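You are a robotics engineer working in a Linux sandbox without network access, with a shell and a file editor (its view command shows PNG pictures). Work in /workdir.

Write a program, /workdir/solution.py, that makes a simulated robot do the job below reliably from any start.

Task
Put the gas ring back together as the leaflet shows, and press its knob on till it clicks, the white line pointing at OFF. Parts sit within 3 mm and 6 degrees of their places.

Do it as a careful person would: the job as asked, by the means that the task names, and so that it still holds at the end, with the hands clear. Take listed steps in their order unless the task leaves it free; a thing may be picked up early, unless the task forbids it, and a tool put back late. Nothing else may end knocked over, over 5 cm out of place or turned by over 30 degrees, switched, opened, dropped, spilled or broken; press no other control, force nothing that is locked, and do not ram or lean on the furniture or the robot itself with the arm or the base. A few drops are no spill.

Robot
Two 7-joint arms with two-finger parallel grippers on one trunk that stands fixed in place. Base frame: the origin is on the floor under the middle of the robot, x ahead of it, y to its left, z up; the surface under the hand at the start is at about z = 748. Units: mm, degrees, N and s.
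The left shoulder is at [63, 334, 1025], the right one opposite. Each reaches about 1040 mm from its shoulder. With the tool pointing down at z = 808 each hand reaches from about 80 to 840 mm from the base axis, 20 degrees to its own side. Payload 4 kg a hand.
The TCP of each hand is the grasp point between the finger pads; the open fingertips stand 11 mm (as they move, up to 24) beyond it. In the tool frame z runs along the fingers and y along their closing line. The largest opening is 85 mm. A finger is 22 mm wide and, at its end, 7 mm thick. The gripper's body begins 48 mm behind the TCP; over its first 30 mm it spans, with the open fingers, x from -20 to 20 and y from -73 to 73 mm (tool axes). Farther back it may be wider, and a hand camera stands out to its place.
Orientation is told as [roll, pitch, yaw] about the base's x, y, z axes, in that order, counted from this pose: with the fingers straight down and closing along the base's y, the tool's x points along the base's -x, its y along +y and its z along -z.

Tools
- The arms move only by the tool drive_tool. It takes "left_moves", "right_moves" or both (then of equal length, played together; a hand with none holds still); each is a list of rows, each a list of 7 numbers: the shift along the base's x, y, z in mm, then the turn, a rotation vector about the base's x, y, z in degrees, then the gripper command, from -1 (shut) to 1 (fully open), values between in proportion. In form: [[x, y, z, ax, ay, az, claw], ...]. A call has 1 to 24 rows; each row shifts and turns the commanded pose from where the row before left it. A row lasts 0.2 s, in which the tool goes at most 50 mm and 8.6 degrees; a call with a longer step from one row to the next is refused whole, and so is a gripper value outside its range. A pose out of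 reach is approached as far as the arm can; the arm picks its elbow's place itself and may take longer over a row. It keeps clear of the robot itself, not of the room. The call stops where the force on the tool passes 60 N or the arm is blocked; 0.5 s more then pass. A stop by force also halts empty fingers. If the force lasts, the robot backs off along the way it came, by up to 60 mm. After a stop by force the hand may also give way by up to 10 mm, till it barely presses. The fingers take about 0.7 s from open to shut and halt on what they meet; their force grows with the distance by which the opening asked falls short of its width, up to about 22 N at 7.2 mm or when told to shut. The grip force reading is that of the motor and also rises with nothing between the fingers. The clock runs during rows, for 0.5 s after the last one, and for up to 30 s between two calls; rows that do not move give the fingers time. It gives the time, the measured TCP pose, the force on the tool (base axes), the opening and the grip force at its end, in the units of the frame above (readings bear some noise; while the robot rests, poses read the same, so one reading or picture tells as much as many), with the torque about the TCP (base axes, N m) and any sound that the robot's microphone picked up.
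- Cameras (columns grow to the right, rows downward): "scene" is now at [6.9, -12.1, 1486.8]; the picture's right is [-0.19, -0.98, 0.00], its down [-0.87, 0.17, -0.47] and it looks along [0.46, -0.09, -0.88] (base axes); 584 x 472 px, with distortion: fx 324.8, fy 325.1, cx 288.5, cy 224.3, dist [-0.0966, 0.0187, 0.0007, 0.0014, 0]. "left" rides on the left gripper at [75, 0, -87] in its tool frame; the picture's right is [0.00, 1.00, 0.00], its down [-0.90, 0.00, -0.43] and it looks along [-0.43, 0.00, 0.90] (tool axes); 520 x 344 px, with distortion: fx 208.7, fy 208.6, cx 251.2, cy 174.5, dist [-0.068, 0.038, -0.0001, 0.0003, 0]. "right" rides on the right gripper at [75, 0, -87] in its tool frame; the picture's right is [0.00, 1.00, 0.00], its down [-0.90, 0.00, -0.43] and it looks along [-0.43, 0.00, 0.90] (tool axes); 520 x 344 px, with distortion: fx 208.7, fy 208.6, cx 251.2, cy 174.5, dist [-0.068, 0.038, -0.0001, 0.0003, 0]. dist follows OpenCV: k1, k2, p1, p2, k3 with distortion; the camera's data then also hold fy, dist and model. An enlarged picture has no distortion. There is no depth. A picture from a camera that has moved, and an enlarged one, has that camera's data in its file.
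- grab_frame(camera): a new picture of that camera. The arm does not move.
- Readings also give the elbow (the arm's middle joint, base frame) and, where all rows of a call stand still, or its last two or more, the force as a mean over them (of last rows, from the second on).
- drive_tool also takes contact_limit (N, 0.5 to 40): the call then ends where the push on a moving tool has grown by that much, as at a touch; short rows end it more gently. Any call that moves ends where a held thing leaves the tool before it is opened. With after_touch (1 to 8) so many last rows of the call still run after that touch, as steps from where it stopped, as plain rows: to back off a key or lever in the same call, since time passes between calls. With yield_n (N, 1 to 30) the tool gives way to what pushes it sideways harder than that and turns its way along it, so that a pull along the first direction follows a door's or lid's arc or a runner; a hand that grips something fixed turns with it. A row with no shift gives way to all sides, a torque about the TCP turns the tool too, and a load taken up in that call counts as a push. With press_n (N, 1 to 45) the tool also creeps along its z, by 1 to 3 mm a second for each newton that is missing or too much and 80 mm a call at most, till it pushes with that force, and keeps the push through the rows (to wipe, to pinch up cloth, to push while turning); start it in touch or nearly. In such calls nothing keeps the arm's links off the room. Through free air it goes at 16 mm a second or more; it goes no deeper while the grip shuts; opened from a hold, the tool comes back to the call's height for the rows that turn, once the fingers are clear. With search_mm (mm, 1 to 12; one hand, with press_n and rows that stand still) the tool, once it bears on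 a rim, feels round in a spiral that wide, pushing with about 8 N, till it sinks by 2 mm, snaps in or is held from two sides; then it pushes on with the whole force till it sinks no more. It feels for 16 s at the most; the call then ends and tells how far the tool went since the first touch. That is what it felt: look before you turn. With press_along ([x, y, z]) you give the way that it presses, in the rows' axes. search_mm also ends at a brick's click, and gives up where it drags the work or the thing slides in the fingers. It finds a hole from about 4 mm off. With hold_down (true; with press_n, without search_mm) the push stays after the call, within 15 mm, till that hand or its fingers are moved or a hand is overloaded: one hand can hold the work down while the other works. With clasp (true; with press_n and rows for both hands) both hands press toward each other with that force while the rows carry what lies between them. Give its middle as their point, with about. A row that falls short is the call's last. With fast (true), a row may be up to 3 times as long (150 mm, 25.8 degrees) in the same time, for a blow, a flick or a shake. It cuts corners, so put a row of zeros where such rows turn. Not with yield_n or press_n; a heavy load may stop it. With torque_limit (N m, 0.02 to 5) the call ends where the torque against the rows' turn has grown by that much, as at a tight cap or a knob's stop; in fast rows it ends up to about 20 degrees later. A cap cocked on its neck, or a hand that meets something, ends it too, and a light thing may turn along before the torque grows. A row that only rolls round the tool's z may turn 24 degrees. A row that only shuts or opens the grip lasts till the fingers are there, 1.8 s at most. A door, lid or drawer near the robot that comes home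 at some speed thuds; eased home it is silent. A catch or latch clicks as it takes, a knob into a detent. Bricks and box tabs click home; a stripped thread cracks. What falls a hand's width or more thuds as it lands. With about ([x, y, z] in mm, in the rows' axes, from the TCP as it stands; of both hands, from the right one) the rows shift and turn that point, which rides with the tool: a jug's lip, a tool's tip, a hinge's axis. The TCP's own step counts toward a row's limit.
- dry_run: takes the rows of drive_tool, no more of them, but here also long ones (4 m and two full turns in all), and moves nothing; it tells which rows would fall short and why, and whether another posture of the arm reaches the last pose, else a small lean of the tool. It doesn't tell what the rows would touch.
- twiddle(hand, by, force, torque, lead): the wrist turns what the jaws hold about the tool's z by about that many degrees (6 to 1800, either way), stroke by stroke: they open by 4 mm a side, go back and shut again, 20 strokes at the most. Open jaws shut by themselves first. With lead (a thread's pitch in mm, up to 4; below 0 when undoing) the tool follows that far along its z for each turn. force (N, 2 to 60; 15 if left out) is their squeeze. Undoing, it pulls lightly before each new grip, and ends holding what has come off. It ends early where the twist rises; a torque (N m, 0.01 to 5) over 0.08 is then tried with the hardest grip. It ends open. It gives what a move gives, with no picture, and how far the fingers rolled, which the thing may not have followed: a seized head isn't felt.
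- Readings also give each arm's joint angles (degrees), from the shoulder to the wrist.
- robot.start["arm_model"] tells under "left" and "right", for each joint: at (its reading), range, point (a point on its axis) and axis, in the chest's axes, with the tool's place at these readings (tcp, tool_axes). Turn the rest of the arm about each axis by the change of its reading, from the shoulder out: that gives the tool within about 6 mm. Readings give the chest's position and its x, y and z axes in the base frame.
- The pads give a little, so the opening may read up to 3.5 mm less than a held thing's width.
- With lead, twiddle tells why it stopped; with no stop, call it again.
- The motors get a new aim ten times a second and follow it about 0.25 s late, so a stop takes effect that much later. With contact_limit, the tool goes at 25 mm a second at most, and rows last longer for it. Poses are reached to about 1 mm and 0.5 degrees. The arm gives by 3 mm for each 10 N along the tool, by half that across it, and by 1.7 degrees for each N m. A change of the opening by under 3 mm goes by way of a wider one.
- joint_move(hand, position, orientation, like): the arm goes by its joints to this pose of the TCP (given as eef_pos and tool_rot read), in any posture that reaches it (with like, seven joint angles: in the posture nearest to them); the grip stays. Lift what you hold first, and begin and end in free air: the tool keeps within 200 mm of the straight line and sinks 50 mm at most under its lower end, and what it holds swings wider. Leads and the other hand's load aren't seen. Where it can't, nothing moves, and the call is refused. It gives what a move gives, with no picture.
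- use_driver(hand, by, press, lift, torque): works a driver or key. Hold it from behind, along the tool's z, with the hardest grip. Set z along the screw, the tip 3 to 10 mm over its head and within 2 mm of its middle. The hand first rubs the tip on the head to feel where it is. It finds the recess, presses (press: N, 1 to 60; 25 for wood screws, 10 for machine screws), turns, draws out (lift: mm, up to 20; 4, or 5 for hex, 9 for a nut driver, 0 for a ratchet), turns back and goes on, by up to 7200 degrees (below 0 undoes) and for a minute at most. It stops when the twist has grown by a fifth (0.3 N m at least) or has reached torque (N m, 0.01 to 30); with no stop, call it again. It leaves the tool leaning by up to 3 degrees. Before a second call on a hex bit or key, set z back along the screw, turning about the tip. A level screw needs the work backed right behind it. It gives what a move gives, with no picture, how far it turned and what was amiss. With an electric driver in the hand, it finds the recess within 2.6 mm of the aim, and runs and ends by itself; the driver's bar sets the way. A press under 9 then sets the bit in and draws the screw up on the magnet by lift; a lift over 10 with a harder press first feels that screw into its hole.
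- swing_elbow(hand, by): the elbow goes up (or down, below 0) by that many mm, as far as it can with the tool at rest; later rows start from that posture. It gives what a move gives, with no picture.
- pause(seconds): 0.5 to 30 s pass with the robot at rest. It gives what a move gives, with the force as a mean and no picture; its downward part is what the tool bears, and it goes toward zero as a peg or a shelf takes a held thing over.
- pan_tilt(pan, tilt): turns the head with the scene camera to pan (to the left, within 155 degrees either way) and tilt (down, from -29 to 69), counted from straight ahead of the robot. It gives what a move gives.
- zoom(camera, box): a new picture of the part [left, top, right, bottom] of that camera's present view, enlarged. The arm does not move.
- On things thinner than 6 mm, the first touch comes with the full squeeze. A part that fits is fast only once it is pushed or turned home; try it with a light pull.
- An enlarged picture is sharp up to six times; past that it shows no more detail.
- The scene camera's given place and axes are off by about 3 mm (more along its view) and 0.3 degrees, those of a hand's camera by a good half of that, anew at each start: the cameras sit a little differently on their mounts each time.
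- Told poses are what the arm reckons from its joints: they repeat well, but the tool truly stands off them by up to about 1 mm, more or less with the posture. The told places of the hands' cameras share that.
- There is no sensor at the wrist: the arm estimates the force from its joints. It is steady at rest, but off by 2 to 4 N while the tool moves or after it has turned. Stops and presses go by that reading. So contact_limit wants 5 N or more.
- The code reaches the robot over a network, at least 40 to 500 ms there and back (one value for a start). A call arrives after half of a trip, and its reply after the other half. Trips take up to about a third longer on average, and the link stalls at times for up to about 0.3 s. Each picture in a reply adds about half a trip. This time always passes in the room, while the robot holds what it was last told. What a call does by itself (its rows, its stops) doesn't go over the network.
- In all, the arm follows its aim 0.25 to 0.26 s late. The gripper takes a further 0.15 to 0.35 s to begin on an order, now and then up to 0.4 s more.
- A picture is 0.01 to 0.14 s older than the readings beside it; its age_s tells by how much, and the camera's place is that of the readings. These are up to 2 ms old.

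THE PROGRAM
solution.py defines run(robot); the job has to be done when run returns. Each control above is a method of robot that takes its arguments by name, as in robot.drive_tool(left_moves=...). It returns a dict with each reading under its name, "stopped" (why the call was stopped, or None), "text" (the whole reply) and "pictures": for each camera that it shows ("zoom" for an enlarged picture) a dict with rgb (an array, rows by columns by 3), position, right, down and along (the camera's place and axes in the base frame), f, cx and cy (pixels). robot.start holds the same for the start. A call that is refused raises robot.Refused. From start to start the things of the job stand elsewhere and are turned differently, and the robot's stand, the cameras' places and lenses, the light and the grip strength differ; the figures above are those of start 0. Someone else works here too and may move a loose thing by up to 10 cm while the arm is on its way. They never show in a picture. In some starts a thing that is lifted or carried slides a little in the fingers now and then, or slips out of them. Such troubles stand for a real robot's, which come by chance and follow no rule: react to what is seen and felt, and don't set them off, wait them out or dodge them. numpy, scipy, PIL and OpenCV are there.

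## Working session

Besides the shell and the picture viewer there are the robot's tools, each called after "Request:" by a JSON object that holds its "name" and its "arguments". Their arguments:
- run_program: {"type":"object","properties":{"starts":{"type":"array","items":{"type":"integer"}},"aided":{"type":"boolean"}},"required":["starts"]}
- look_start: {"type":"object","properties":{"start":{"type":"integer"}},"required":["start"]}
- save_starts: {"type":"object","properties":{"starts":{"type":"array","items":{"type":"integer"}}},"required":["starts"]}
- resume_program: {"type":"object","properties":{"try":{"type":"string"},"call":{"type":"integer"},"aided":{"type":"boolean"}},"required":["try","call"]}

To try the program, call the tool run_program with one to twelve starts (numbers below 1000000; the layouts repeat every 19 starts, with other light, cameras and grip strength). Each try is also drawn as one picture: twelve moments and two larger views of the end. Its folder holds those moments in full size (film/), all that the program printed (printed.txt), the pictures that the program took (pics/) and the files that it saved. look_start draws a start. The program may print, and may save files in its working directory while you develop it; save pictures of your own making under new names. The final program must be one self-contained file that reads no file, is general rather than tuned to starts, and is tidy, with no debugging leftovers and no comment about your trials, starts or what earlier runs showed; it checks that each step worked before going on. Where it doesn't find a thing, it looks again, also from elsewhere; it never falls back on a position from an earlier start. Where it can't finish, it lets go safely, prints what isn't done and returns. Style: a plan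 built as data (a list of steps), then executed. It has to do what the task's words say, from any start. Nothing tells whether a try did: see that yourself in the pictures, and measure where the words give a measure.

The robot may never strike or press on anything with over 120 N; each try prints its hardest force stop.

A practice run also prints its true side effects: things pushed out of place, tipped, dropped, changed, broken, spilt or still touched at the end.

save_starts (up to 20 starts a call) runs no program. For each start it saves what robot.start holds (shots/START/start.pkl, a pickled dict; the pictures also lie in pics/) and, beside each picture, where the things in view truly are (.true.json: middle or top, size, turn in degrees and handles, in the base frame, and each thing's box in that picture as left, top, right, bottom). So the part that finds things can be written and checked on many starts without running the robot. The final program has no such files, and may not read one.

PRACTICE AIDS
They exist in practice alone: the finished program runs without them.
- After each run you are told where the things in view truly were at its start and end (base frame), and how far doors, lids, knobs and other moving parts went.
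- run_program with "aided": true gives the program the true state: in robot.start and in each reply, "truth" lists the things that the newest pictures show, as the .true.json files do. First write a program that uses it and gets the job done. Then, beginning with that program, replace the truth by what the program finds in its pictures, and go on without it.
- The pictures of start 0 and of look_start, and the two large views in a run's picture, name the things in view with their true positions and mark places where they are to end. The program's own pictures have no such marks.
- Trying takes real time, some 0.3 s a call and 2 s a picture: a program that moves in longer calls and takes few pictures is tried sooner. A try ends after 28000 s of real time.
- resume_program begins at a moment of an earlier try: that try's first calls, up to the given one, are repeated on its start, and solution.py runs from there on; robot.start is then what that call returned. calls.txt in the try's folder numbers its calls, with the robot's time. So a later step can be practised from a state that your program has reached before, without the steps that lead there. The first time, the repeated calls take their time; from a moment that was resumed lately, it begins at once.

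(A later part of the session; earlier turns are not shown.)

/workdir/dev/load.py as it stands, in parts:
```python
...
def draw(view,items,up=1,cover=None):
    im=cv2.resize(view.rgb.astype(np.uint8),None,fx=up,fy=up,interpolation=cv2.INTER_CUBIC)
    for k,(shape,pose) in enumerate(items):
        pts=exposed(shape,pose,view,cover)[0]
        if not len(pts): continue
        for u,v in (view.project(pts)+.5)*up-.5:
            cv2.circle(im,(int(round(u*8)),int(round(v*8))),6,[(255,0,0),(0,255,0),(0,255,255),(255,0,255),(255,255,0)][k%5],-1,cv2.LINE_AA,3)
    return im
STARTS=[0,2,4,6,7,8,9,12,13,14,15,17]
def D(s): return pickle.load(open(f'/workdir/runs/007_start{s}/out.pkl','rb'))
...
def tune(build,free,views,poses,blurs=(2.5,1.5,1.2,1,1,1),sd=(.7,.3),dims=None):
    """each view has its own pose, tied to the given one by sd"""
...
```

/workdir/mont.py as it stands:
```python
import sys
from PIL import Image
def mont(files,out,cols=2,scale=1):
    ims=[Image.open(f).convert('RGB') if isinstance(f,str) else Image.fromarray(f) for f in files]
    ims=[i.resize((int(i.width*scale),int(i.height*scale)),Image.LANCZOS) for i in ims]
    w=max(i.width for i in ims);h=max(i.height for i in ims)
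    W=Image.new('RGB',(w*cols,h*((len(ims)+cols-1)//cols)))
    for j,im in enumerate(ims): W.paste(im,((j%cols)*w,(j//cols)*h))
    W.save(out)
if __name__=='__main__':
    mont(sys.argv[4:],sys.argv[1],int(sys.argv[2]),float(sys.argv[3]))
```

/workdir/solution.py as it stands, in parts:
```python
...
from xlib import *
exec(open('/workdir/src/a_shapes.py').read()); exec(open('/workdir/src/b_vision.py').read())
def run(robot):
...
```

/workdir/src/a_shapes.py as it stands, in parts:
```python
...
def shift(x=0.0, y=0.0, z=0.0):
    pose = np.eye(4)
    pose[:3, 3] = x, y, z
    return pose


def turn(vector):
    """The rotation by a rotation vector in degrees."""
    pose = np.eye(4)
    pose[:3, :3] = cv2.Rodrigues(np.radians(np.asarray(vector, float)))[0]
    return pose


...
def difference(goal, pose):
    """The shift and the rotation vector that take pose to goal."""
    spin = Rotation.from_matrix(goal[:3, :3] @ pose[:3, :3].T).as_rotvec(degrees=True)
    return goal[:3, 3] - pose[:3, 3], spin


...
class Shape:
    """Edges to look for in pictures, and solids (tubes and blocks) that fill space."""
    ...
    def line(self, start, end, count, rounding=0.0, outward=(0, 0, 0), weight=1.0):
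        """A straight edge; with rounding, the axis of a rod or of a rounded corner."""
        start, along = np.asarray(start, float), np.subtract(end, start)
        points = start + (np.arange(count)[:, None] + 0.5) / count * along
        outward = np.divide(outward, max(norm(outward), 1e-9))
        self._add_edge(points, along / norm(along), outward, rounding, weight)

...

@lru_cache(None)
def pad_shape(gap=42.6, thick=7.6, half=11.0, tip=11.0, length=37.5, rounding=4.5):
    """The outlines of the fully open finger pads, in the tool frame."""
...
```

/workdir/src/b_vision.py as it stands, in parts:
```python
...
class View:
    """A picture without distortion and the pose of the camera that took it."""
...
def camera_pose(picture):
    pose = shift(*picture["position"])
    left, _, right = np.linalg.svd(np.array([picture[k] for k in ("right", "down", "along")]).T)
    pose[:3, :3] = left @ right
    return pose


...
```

View /workdir/pics/a.png

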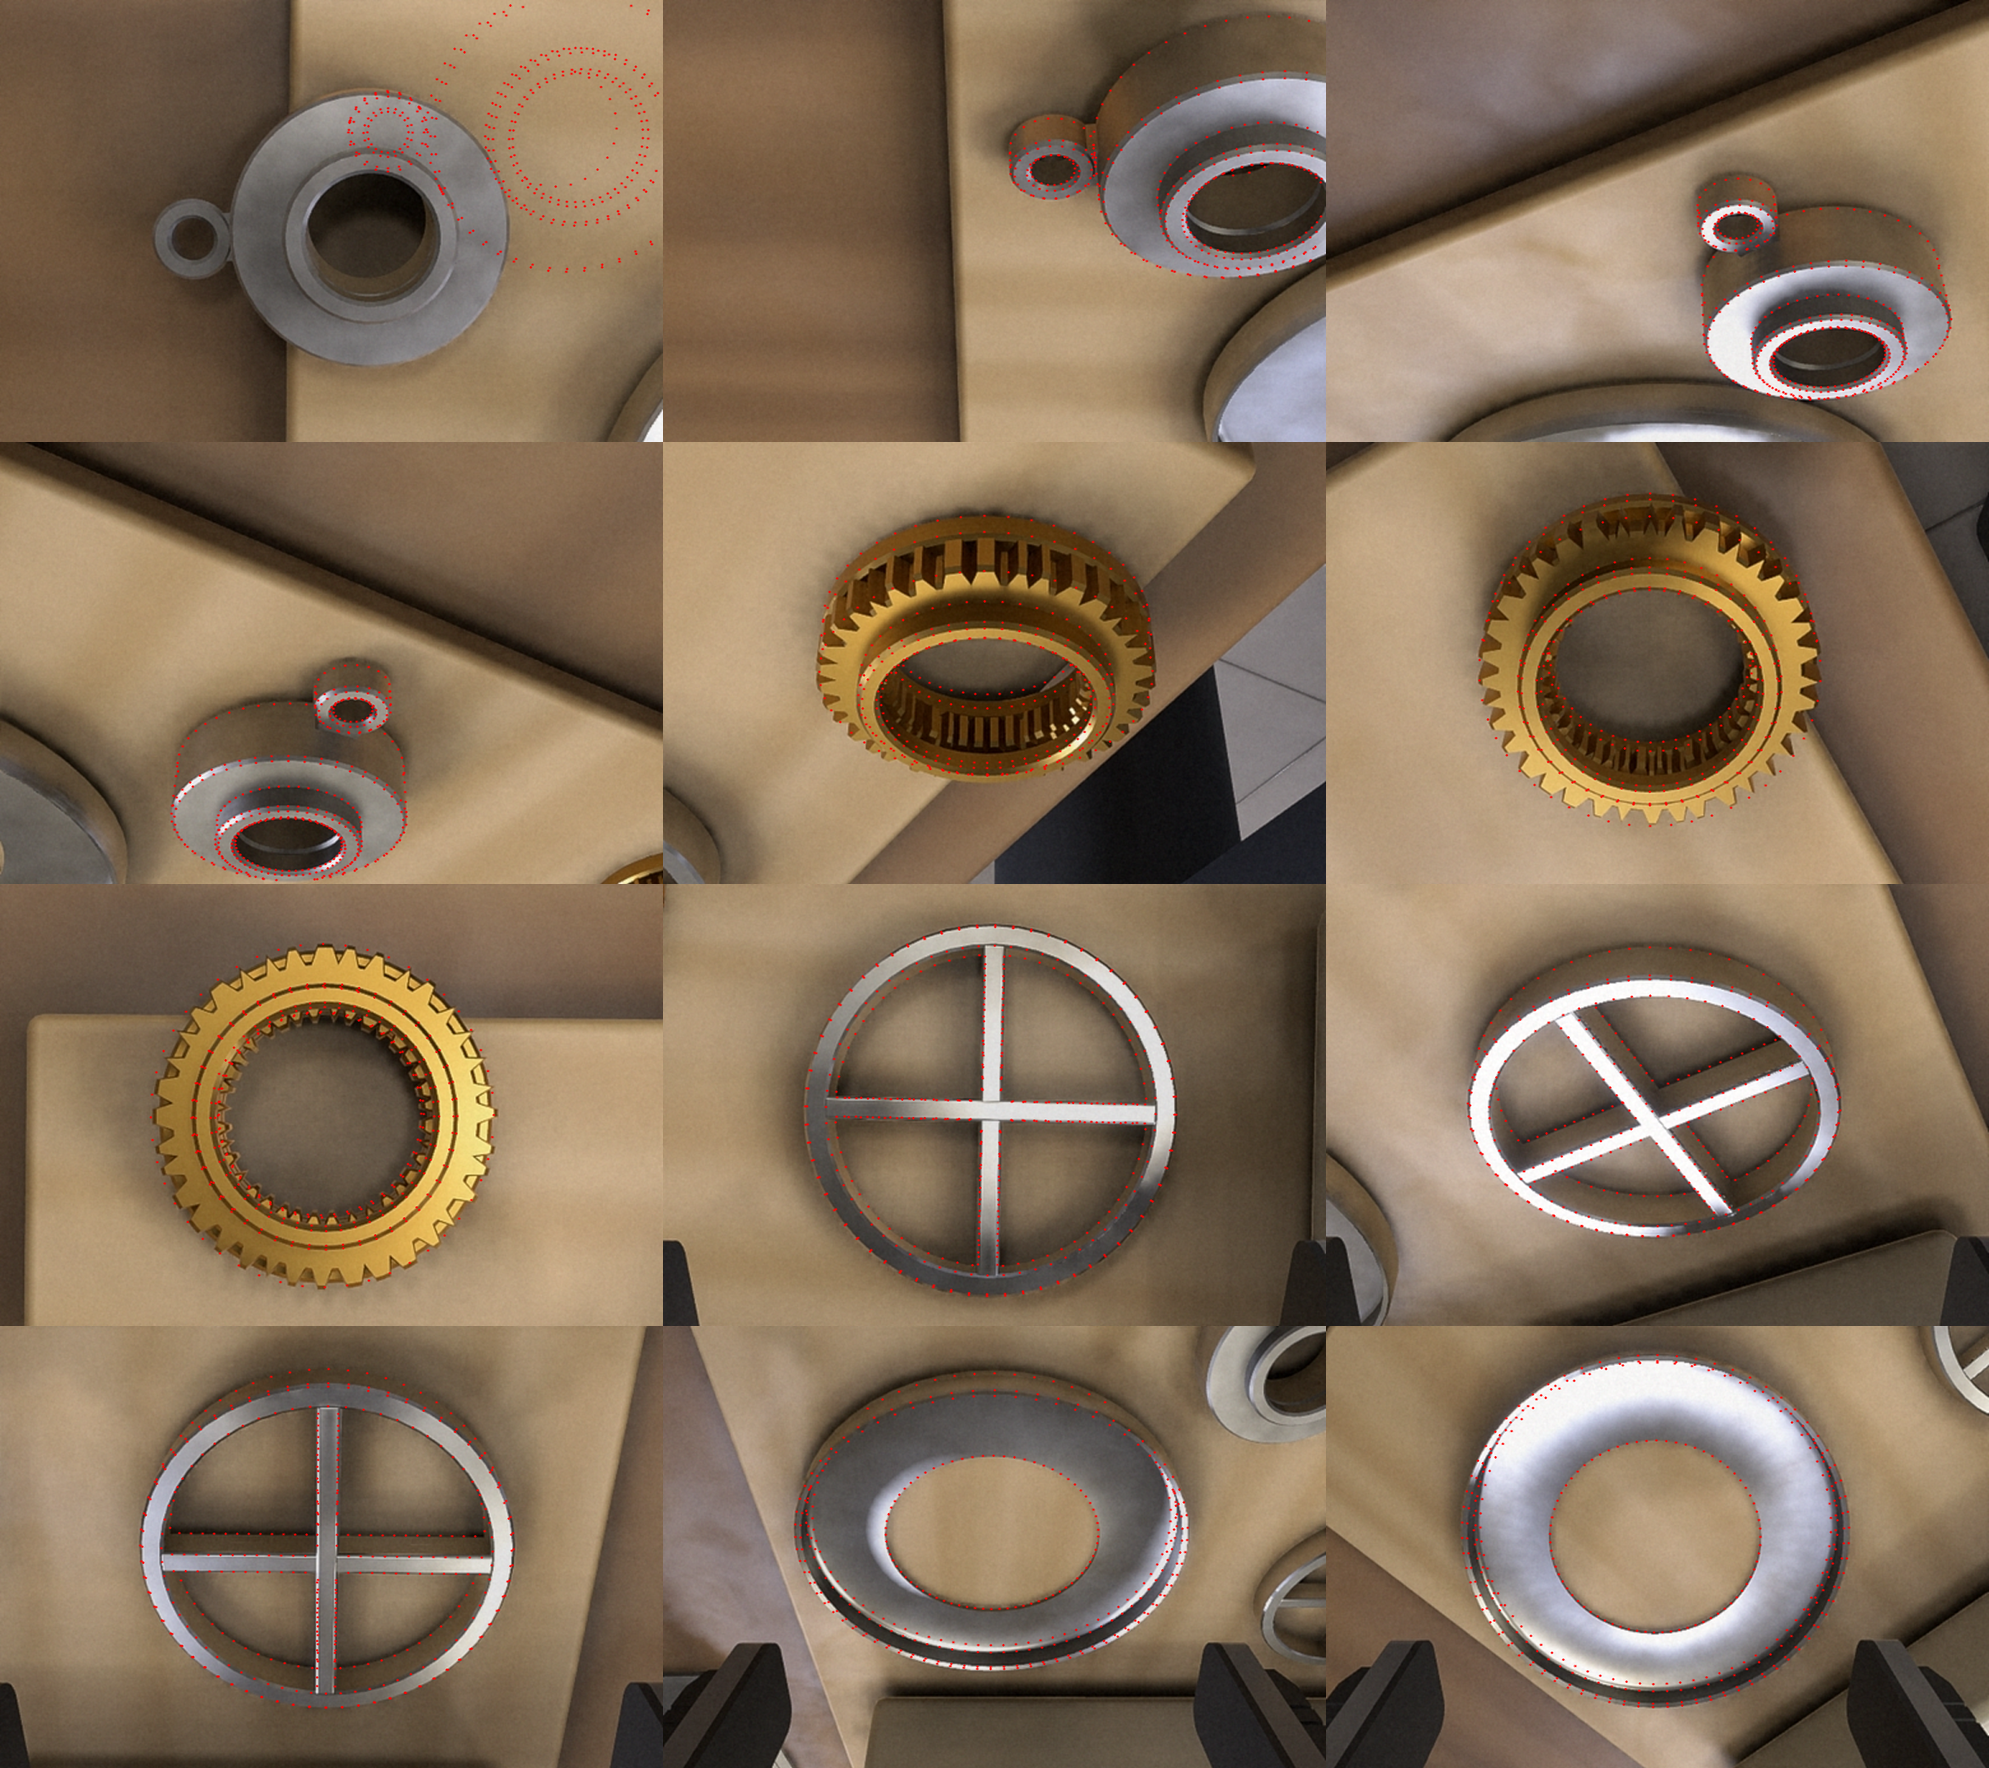

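View /workdir/pics/b.png

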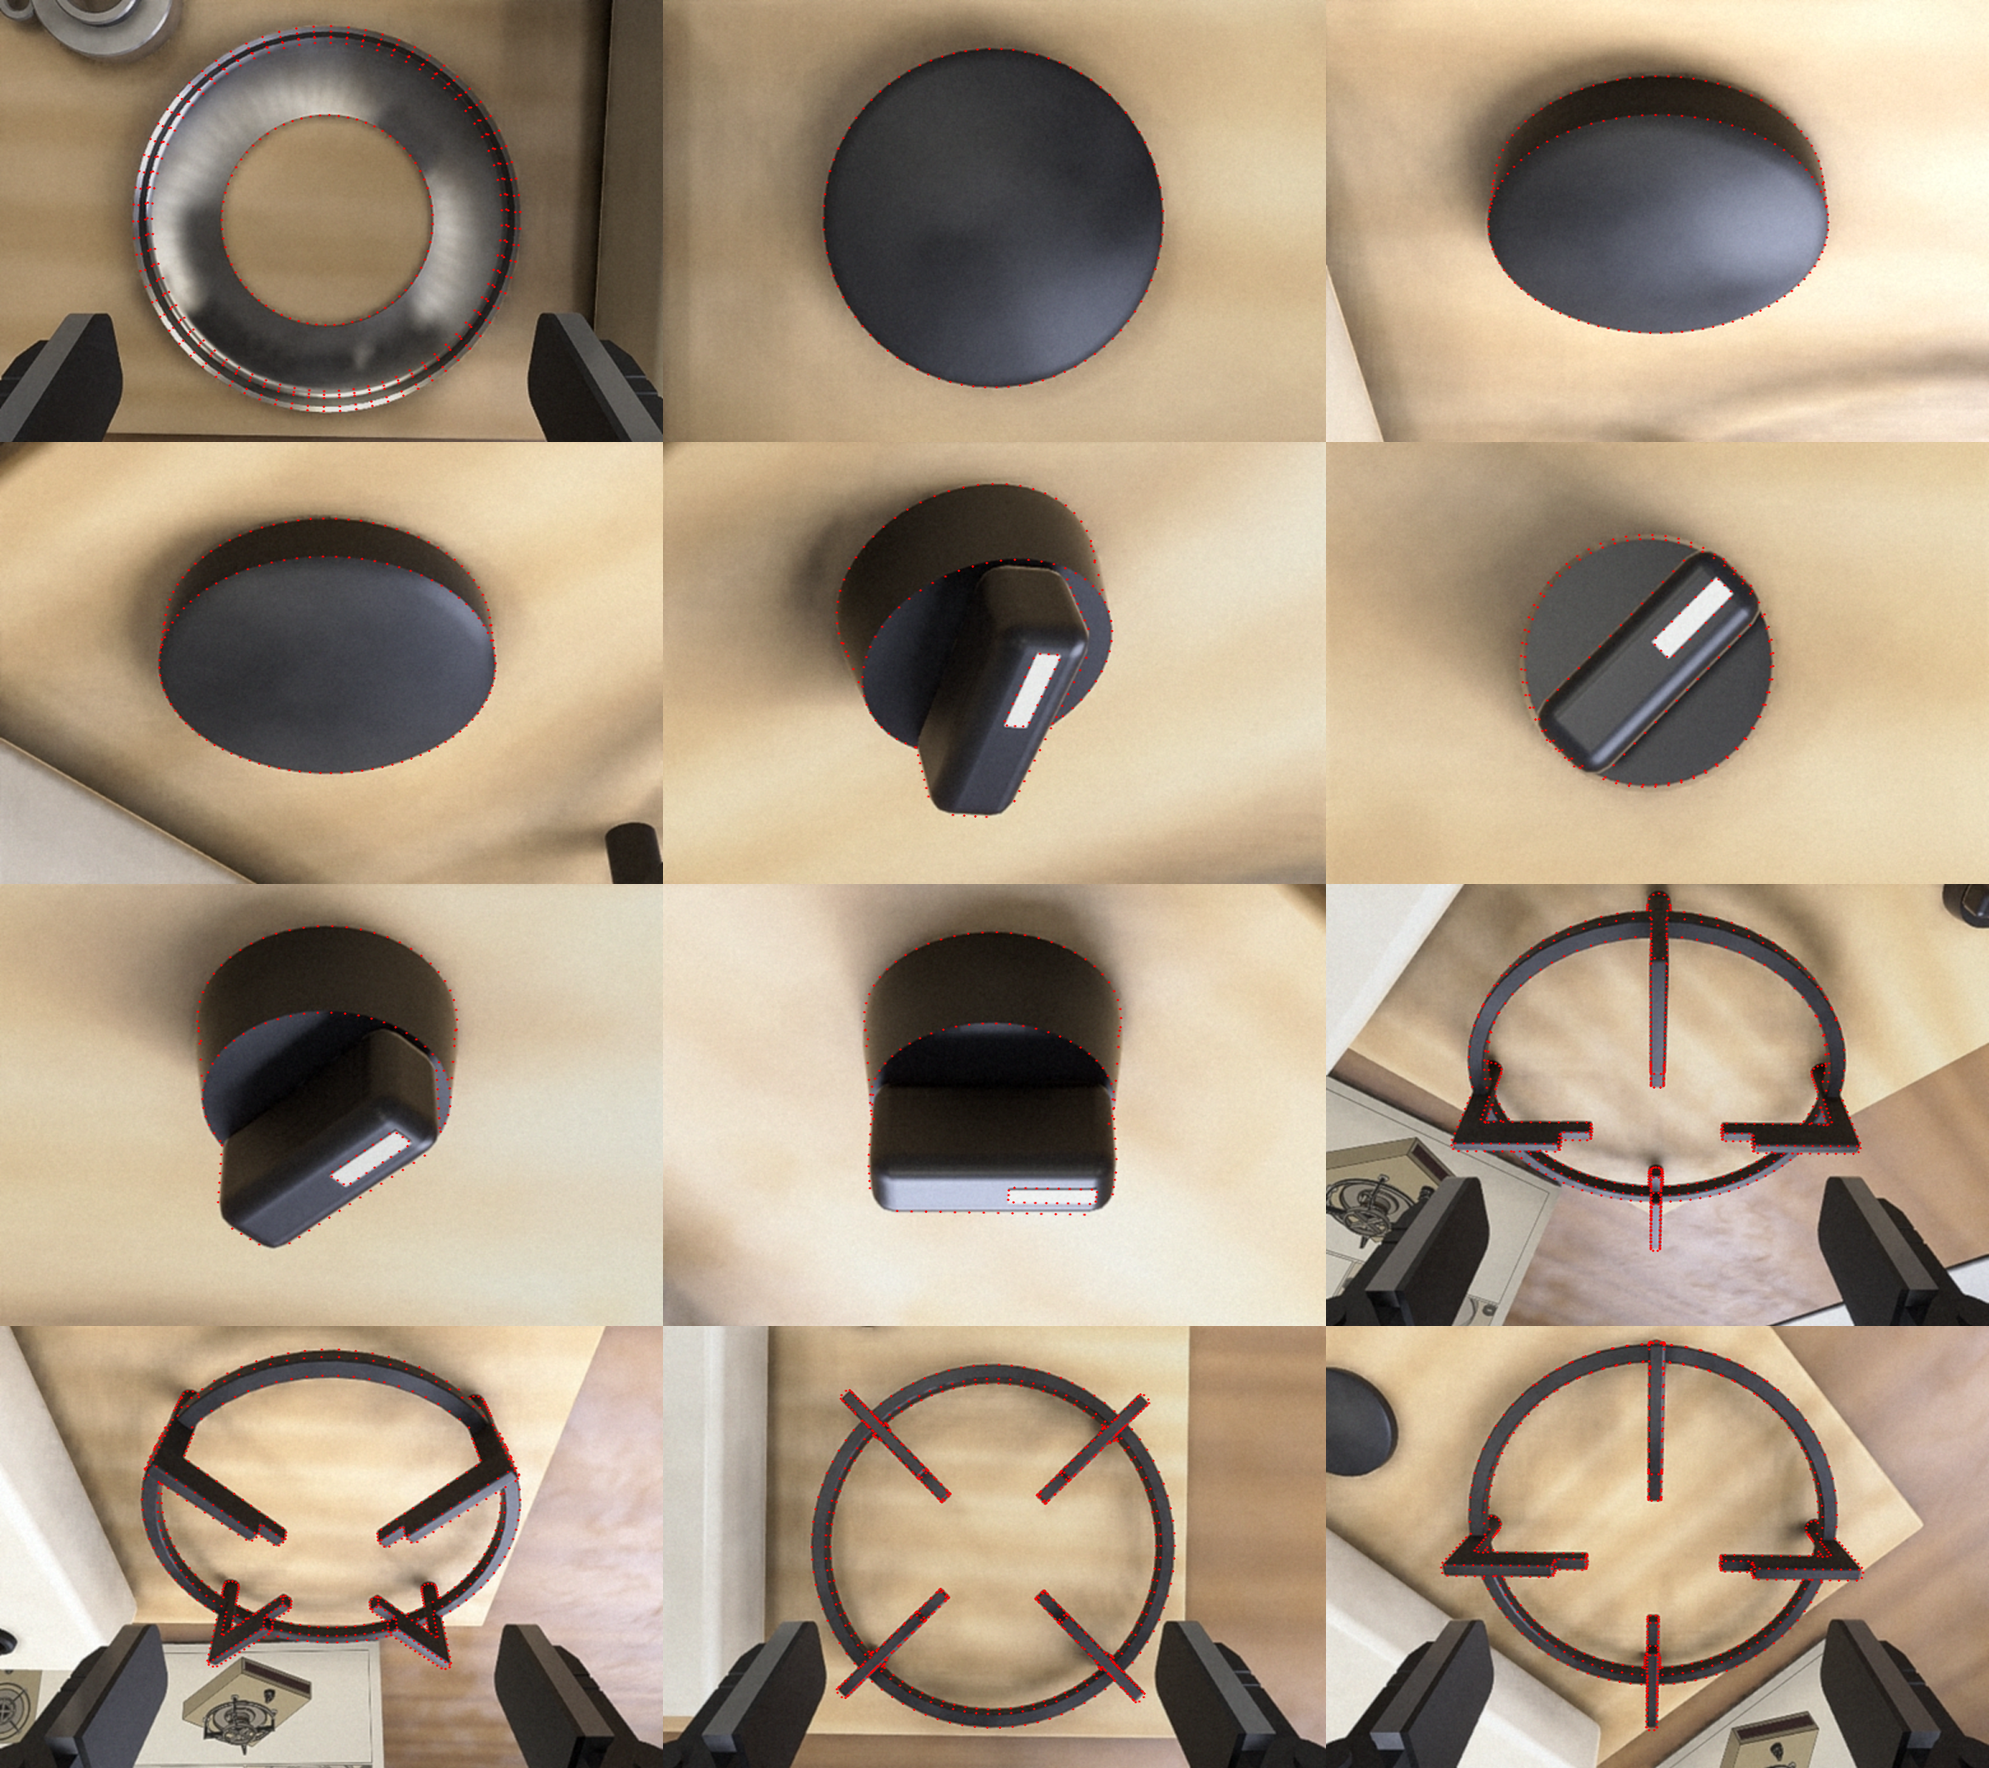

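```bash
cd /workdir; cat >> dev/load.py <<'EOF'
MOUNT=shift(75,0,-87)@turn(Y*-25.5)@turn(Z*90)
EOF
cat > dev/t4.py <<'EOF'
exec(open('/workdir/dev/load.py').read())
print(MOUNT)
ims=[]
for s in STARTS:
    d=D(s); st=pickle.load(open(f'shots/{s}/start.pkl','rb'))
    for h in('left','right'):
        T=d[h+'T']; m=inv(T)@camera_pose(d[h][0])
        T0=np.eye(4);T0[:3,:3]=Rotation.from_euler('xyz',st[h+'_tool_rot'],degrees=True).as_matrix()@np.diag([-1,1,-1]);T0[:3,3]=st[h+'_eef_pos']
        m0=inv(T0)@camera_pose(st['pictures'][h])
        vs=[View(p['rgb'],MOUNT,p['f'],(p['cx'],p['cy'])) for p in d[h]]
        r=fit(pad_shape(),np.eye(4),vs,reach=1.5,slack=(3,3,3,.1,.1,.1))
        print(s,h,*difference(m,MOUNT),*difference(m0,MOUNT),d[h+'w'],'|',*difference(r.pose,np.eye(4)),round(r.match,2))
        if s in(0,2,7): ims+=[draw(v,[(pad_shape(),r.pose)],1.5) for v in vs]
mont(ims,'pics/a.png',3,.85)
EOF
python dev/t4.py
```

```text
[[  0.    -0.9   -0.43  75.  ]
 [  1.     0.     0.     0.  ]
 [  0.    -0.43   0.9  -87.  ]
 [  0.     0.     0.     1.  ]]
0 left [ 0.48 -0.55  0.13] [ 0.09 -0.03 -0.02] [ 0.4 -0.7  0.5] [ 0.03  0.01 -0.  ] 85.2 | [-1.22 -0.56  0.12] [-0.04 -0.01  0.04] 0.61
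0 right [ 0.9  -0.31 -1.36] [ 0.07  0.1  -0.05] [ 0.65 -0.4  -1.43] [ 0.08  0.07 -0.03] 85.2 | [-0.19 -0.91 -0.76] [-0.01 -0.   -0.01] 0.69
2 left [-0.64  0.34  0.54] [-0.02 -0.04 -0.01] [-0.4  0.4  0.4] [0.02 0.02 0.07] 85.1 | [-0.99  2.27 -0.47] [ 0.11 -0.   -0.12] 0.63
2 right [-0.61 -0.34 -1.27] [ 0.01  0.   -0.01] [-0.4  -0.16 -1.  ] [ 0.03 -0.03 -0.  ] 85.1 | [ 2.49 -0.01 -1.85] [-0.01 -0.    0.03] 0.67
4 left [0.53 0.06 0.5 ] [ 0.26 -0.06  0.2 ] [ 0.3  -0.57  0.2 ] [-0.04 -0.02  0.14] 85.1 | [ 2.1   1.04 -2.92] [-0.03 -0.01  0.02] 0.63
4 right [ 0.97  0.01 -1.03] [-0.05 -0.07  0.17] [ 0.55 -0.32 -1.23] [-0.06 -0.01  0.09] 85.1 | [-1.39  1.11  0.51] [ 0.03 -0.01 -0.02] 0.71
6 left [ 0.4  -0.65  0.1 ] [ 0.07  0.   -0.14] [ 0.55 -0.3   0.33] [0.   0.03 0.01] 85.2 | [ 1.74  0.27 -0.08] [-0.05 -0.01  0.06] 0.6
6 right [ 0.46  0.16 -1.34] [-0.03  0.06 -0.04] [ 0.8  -0.37 -1.1 ] [ 0.02  0.06 -0.07] 85.2 | [-0.92 -1.35  0.2 ] [-0.04 -0.01  0.02] 0.66
7 left [ 0.43 -0.97  0.7 ] [-0.01 -0.03  0.03] [ 0.45 -0.54  0.43] [ 0.03 -0.04  0.07] 85.2 | [-1.32  0.9   2.74] [-0.04 -0.    0.05] 0.71
7 right [ 0.67  0.02 -1.37] [ 0.02 -0.04  0.03] [ 0.9 -0.4 -1.3] [ 0.03 -0.1  -0.02] 85.2 | [-0.49 -0.85 -2.6 ] [ 0.04 -0.02 -0.05] 0.72
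8 left [ 0.76 -0.95  0.66] [ 0.05  0.08 -0.  ] [ 1.05 -0.8   0.47] [ 0.01  0.04 -0.06] 85.3 | [1.8  1.57 1.45] [-0.02 -0.01  0.04] 0.7
8 right [ 0.94  0.01 -1.54] [-0.    0.05  0.01] [ 0.6  -0.07 -1.2 ] [ 0.02  0.08 -0.  ] 85.3 | [0.92 0.41 0.7 ] [-0.05 -0.01  0.05] 0.7
9 left [ 0.28 -0.73  0.34] [-0.01 -0.05  0.02] [ 0.6  -0.65  0.6 ] [-0.03 -0.08 -0.04] 85.2 | [-1.87 -1.46  2.42] [-0.05 -0.01  0.05] 0.72
9 right [ 0.4  -0.42 -1.6 ] [ 0.03 -0.04  0.05] [ 0.75 -0.25 -1.43] [ 0.05 -0.03 -0.02] 85.2 | [-1.76  1.85  1.17] [ 0.02 -0.01 -0.01] 0.68
12 left [-0.52  0.47  0.83] [ 0.03 -0.01 -0.12] [-0.7   0.33  0.6 ] [-0.01 -0.02  0.01] 85.3 | [0.19 0.36 1.8 ] [-0.02 -0.01 -0.  ] 0.6
12 right [-0.3  -1.82 -1.33] [-0.16 -0.11 -0.04] [-0.85 -0.4  -1.13] [-0.03 -0.01 -0.09] 85.3 | [-0.97 -0.55  0.5 ] [-0.07 -0.01  0.05] 0.67
13 left [0.69 0.08 0.37] [-0.05 -0.04 -0.07] [ 1.  -0.1  0. ] [-0.04 -0.01 -0.09] 85.2 | [ 1.25 -1.34  2.48] [-0.01 -0.01  0.  ] 0.64
13 right [ 0.4  -0.22 -1.3 ] [-0.25  0.06 -0.1 ] [ 0.55  0.35 -1.13] [-0.    0.03 -0.05] 85.2 | [0.03 0.24 1.33] [-0.04 -0.01  0.05] 0.66
14 left [ 0.41 -0.61  0.17] [ 0.05 -0.04  0.09] [ 0.3 -0.7  0.4] [ 0.08 -0.06  0.05] 85.2 | [-0.27 -1.07  0.17] [-0.01 -0.01 -0.01] 0.6
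14 right [ 1.72 -0.4  -1.1 ] [-0.2  -0.02  0.19] [ 0.55  0.1  -1.13] [ 0.11 -0.01  0.08] 85.2 | [ 0.69 -1.98 -1.22] [ 0.07 -0.01 -0.08] 0.66
15 left [-0.35  1.15  0.33] [ 0.04 -0.02 -0.09] [-0.4   0.45  0.8 ] [ 0.   -0.01 -0.06] 85.2 | [ 0.53 -1.53 -0.8 ] [ 0.04 -0.01 -0.05] 0.65
15 right [-0.7  -0.29 -1.59] [ 0.03  0.05 -0.04] [-0.61  0.07 -1.66] [ 0.02  0.04 -0.02] 85.2 | [ 0.45 -0.4   1.07] [-0.02 -0.    0.01] 0.69
17 left [0.33 0.12 0.07] [ 0.01 -0.03  0.05] [0.2  0.18 0.3 ] [ 0.01 -0.07  0.08] 85.2 | [-0.15  0.94 -0.42] [-0.05  0.01  0.03] 0.54
17 right [-0.2   0.54 -1.2 ] [ 0.12 -0.05  0.09] [-0.45  0.53 -1.13] [0.04 0.01 0.08] 85.2 | [-0.29 -0.34  0.76] [ 0.   -0.    0.02] 0.63
```

View /workdir/pics/a.png

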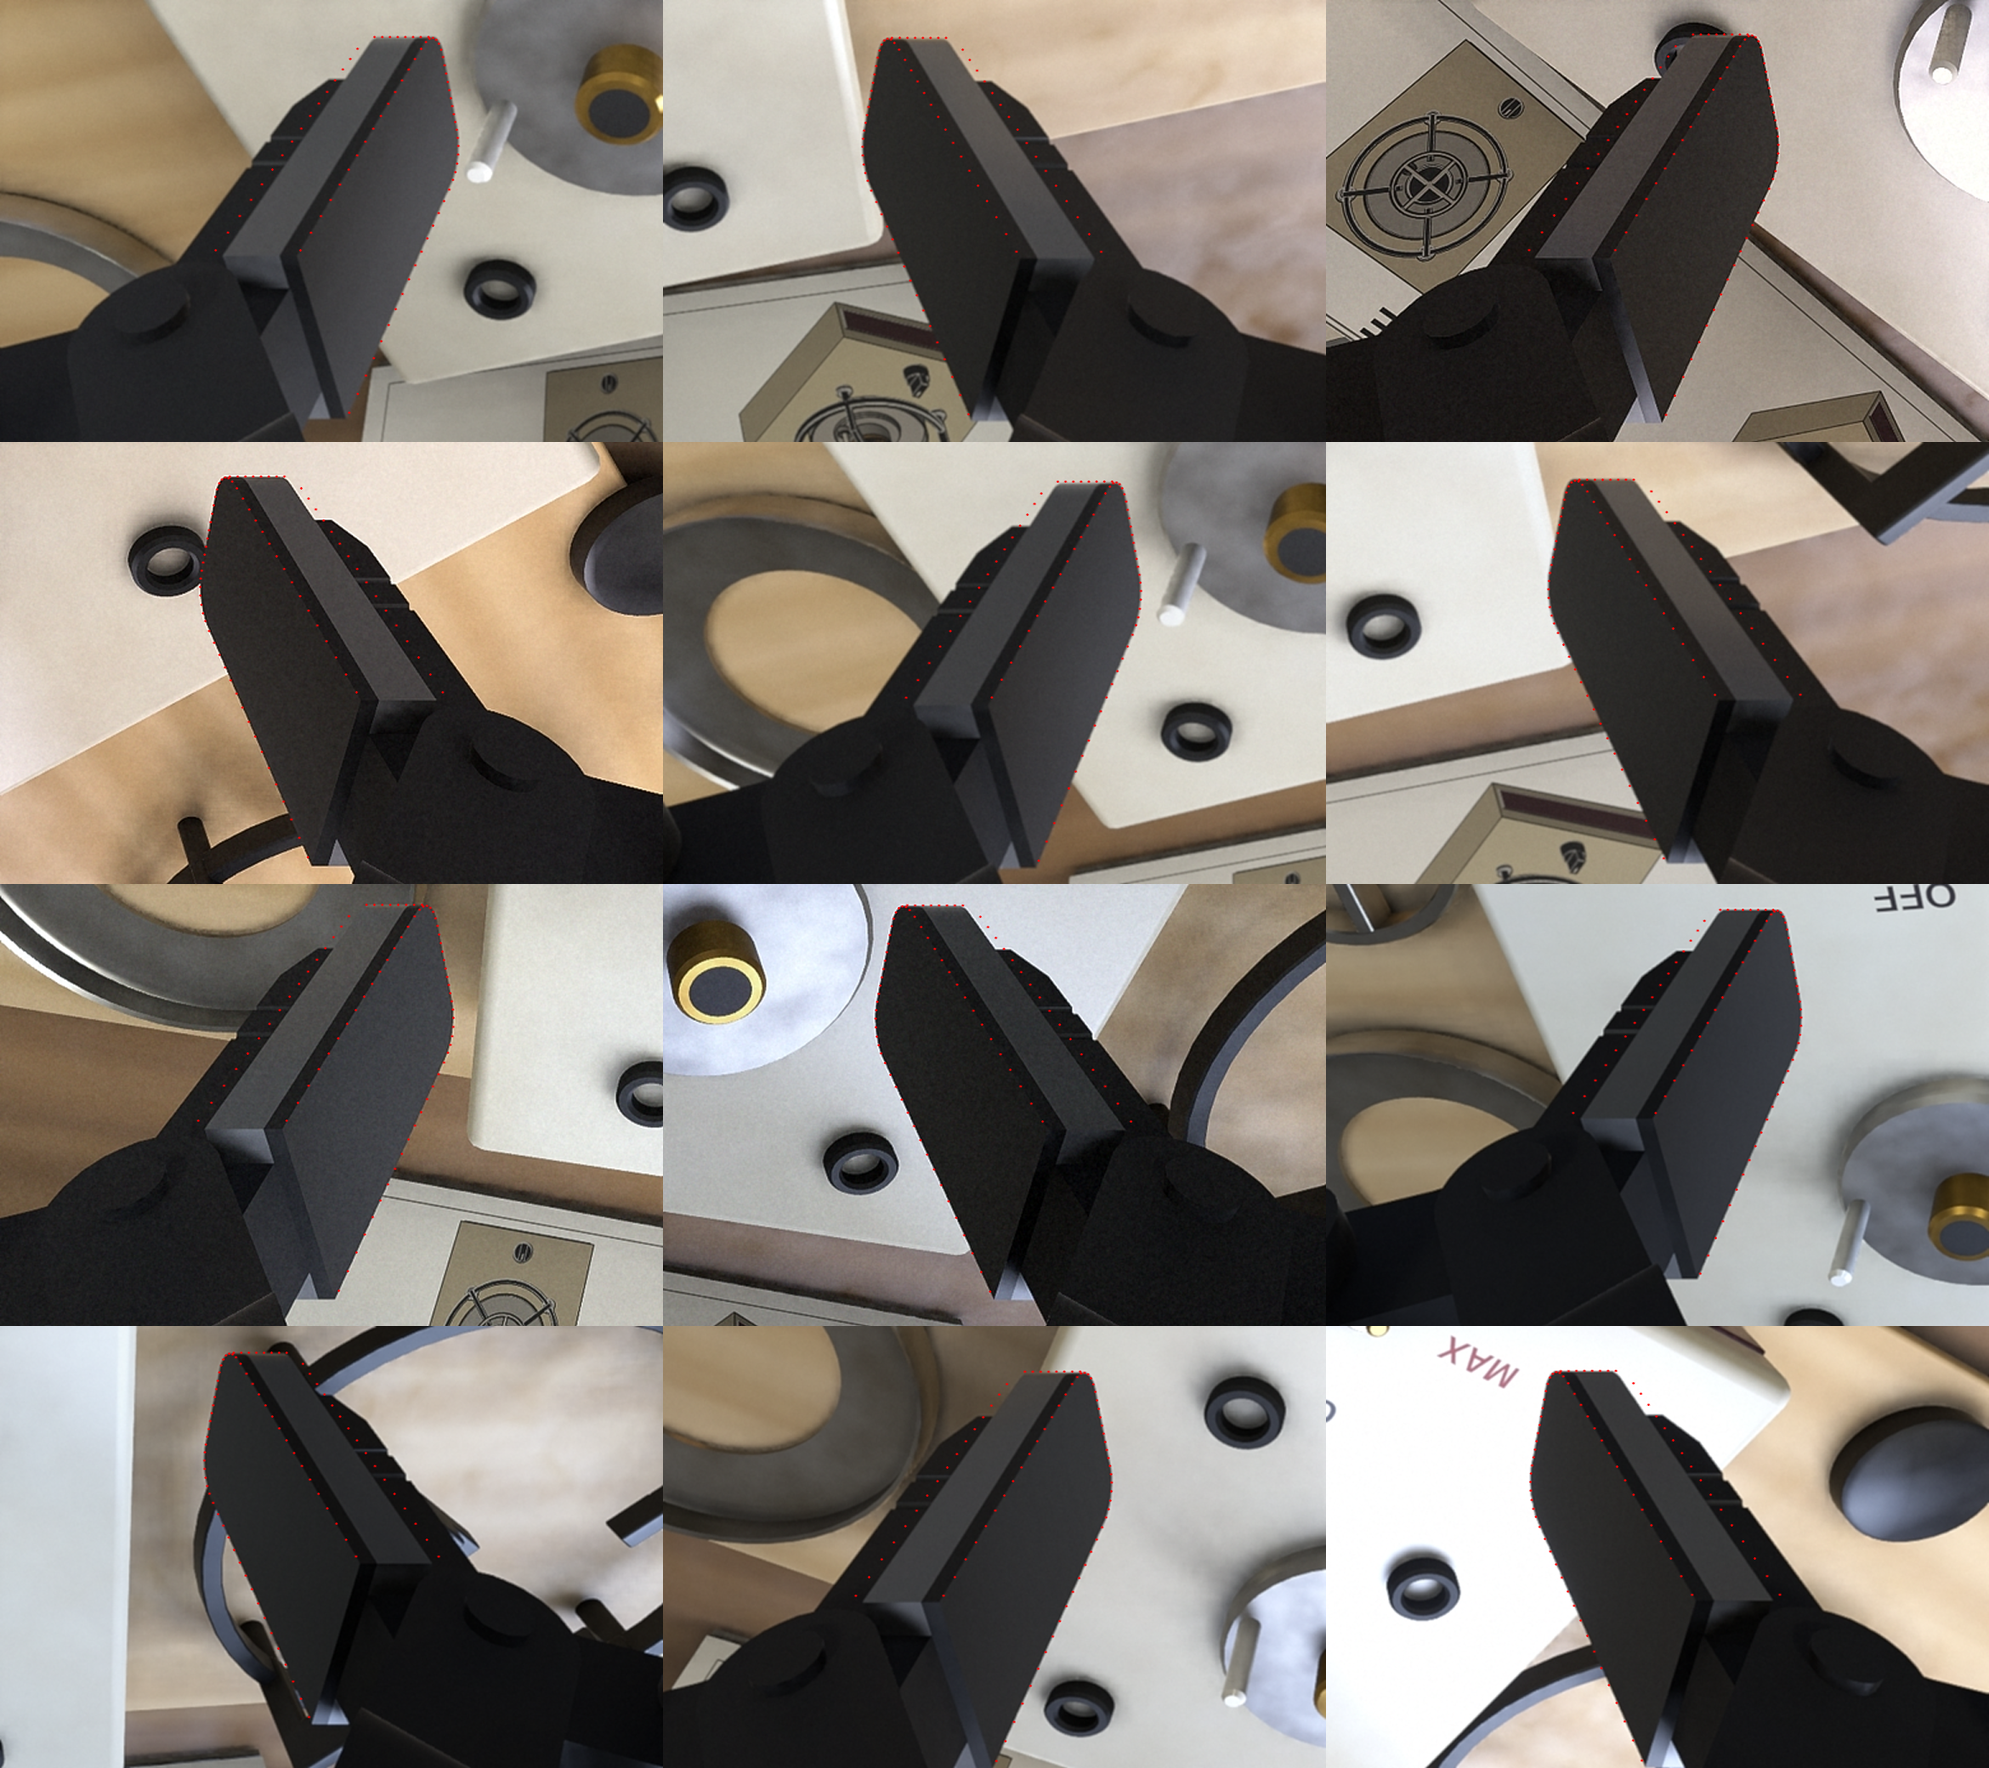

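```bash
cd /workdir; python - <<'EOF'
import re
s=open('src/a_shapes.py').read()
a=s.index('@lru_cache(None)\ndef pad_shape'); b=s.index('@lru_cache(None)\ndef gripper_shape')
s=s[:a]+'''def pad_shape(gap=42.6, rubber=1.2, thick=6.6, half=11.0, tip=11.0, length=37.5, rounding=4.5):
    """The outlines of the fully open finger pads, in the tool frame."""
    pad = Shape()
    arc = [(np.sin(a), np.cos(a)) for a in np.radians([0, 30, 60, 90])]
    side = [(half - rounding + rounding * s, tip - rounding + rounding * c) for s, c in arc]
    side.append((half, tip - length))
    path = side[::-1] + [(-x, z) for x, z in side[:1]]
    for (x0, z0), (x1, z1), count in zip(path[1:], path[2:], (2, 2, 2, 10)):
        pad.line((x0, 0, z0), (x1, 0, z1), count)
    for (x0, z0), (x1, z1), count in zip(side, side[1:], (2, 2, 2, 20)):
        pad.line((-x0, 0, z0), (-x1, 0, z1), count)
    shape = Shape((pad, shift(y=gap)), (pad, shift(y=-gap)))
    for sign in (-1, 1):
        for depth in (rubber, thick):
            y = sign * (gap + depth)
            shape.line((half, y, tip - length), (half, y, tip - rounding), 16)
        shape.line((half, sign * (gap + rubber), tip - length), (half, y, tip - length), 6)
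        shape.line((half - rounding, sign * gap, tip - rounding),
                   (half - rounding, y, tip - rounding), 10, rounding, X + Z)
    return shape


'''+s[b:]
open('src/a_shapes.py','w').write(s)
EOF
cat > dev/t5.py <<'EOF'
exec(open('/workdir/dev/load.py').read())
# stitch both zooms of a hand into one tuning problem by giving both the same pose
views=[];poses=[]
for s in STARTS:
    d=D(s)
    for h in('left','right'):
        vs=[View(p['rgb'],MOUNT,p['f'],(p['cx'],p['cy'])) for p in d[h]]
        r=fit(pad_shape(),np.eye(4),vs,reach=1.5,slack=(3,3,3,.2,.2,.2)); views+=vs; poses+=[r.pose]*2
print(np.mean([np.concatenate(difference(p,np.eye(4))) for p in poses],0),np.std([np.concatenate(difference(p,np.eye(4))) for p in poses],0))
sh,p2=tune(pad_shape,['rubber','thick','half','tip','length','rounding'],views,poses,sd=(.15,.05),blurs=(2,1.2,1))
mont([draw(v,[(sh,p)],1.5) for v,p in list(zip(views,p2))[:6]],'pics/a.png',3,.85)
EOF
python dev/t5.py
```

```text
[ 0.17 -0.04  0.17 -0.01 -0.13  0.01] [1.21 1.15 1.47 0.07 0.04 0.08]
{'rubber': (1.2, np.float64(1.55), np.float64(0.04)), 'thick': (6.6, np.float64(6.58), np.float64(0.05)), 'half': (11.0, np.float64(10.95), np.float64(0.04)), 'tip': (11.0, np.float64(11.14), np.float64(0.06)), 'length': (37.5, np.float64(37.5), np.float64(0.08)), 'rounding': (4.5, np.float64(4.87), np.float64(0.14))}
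```

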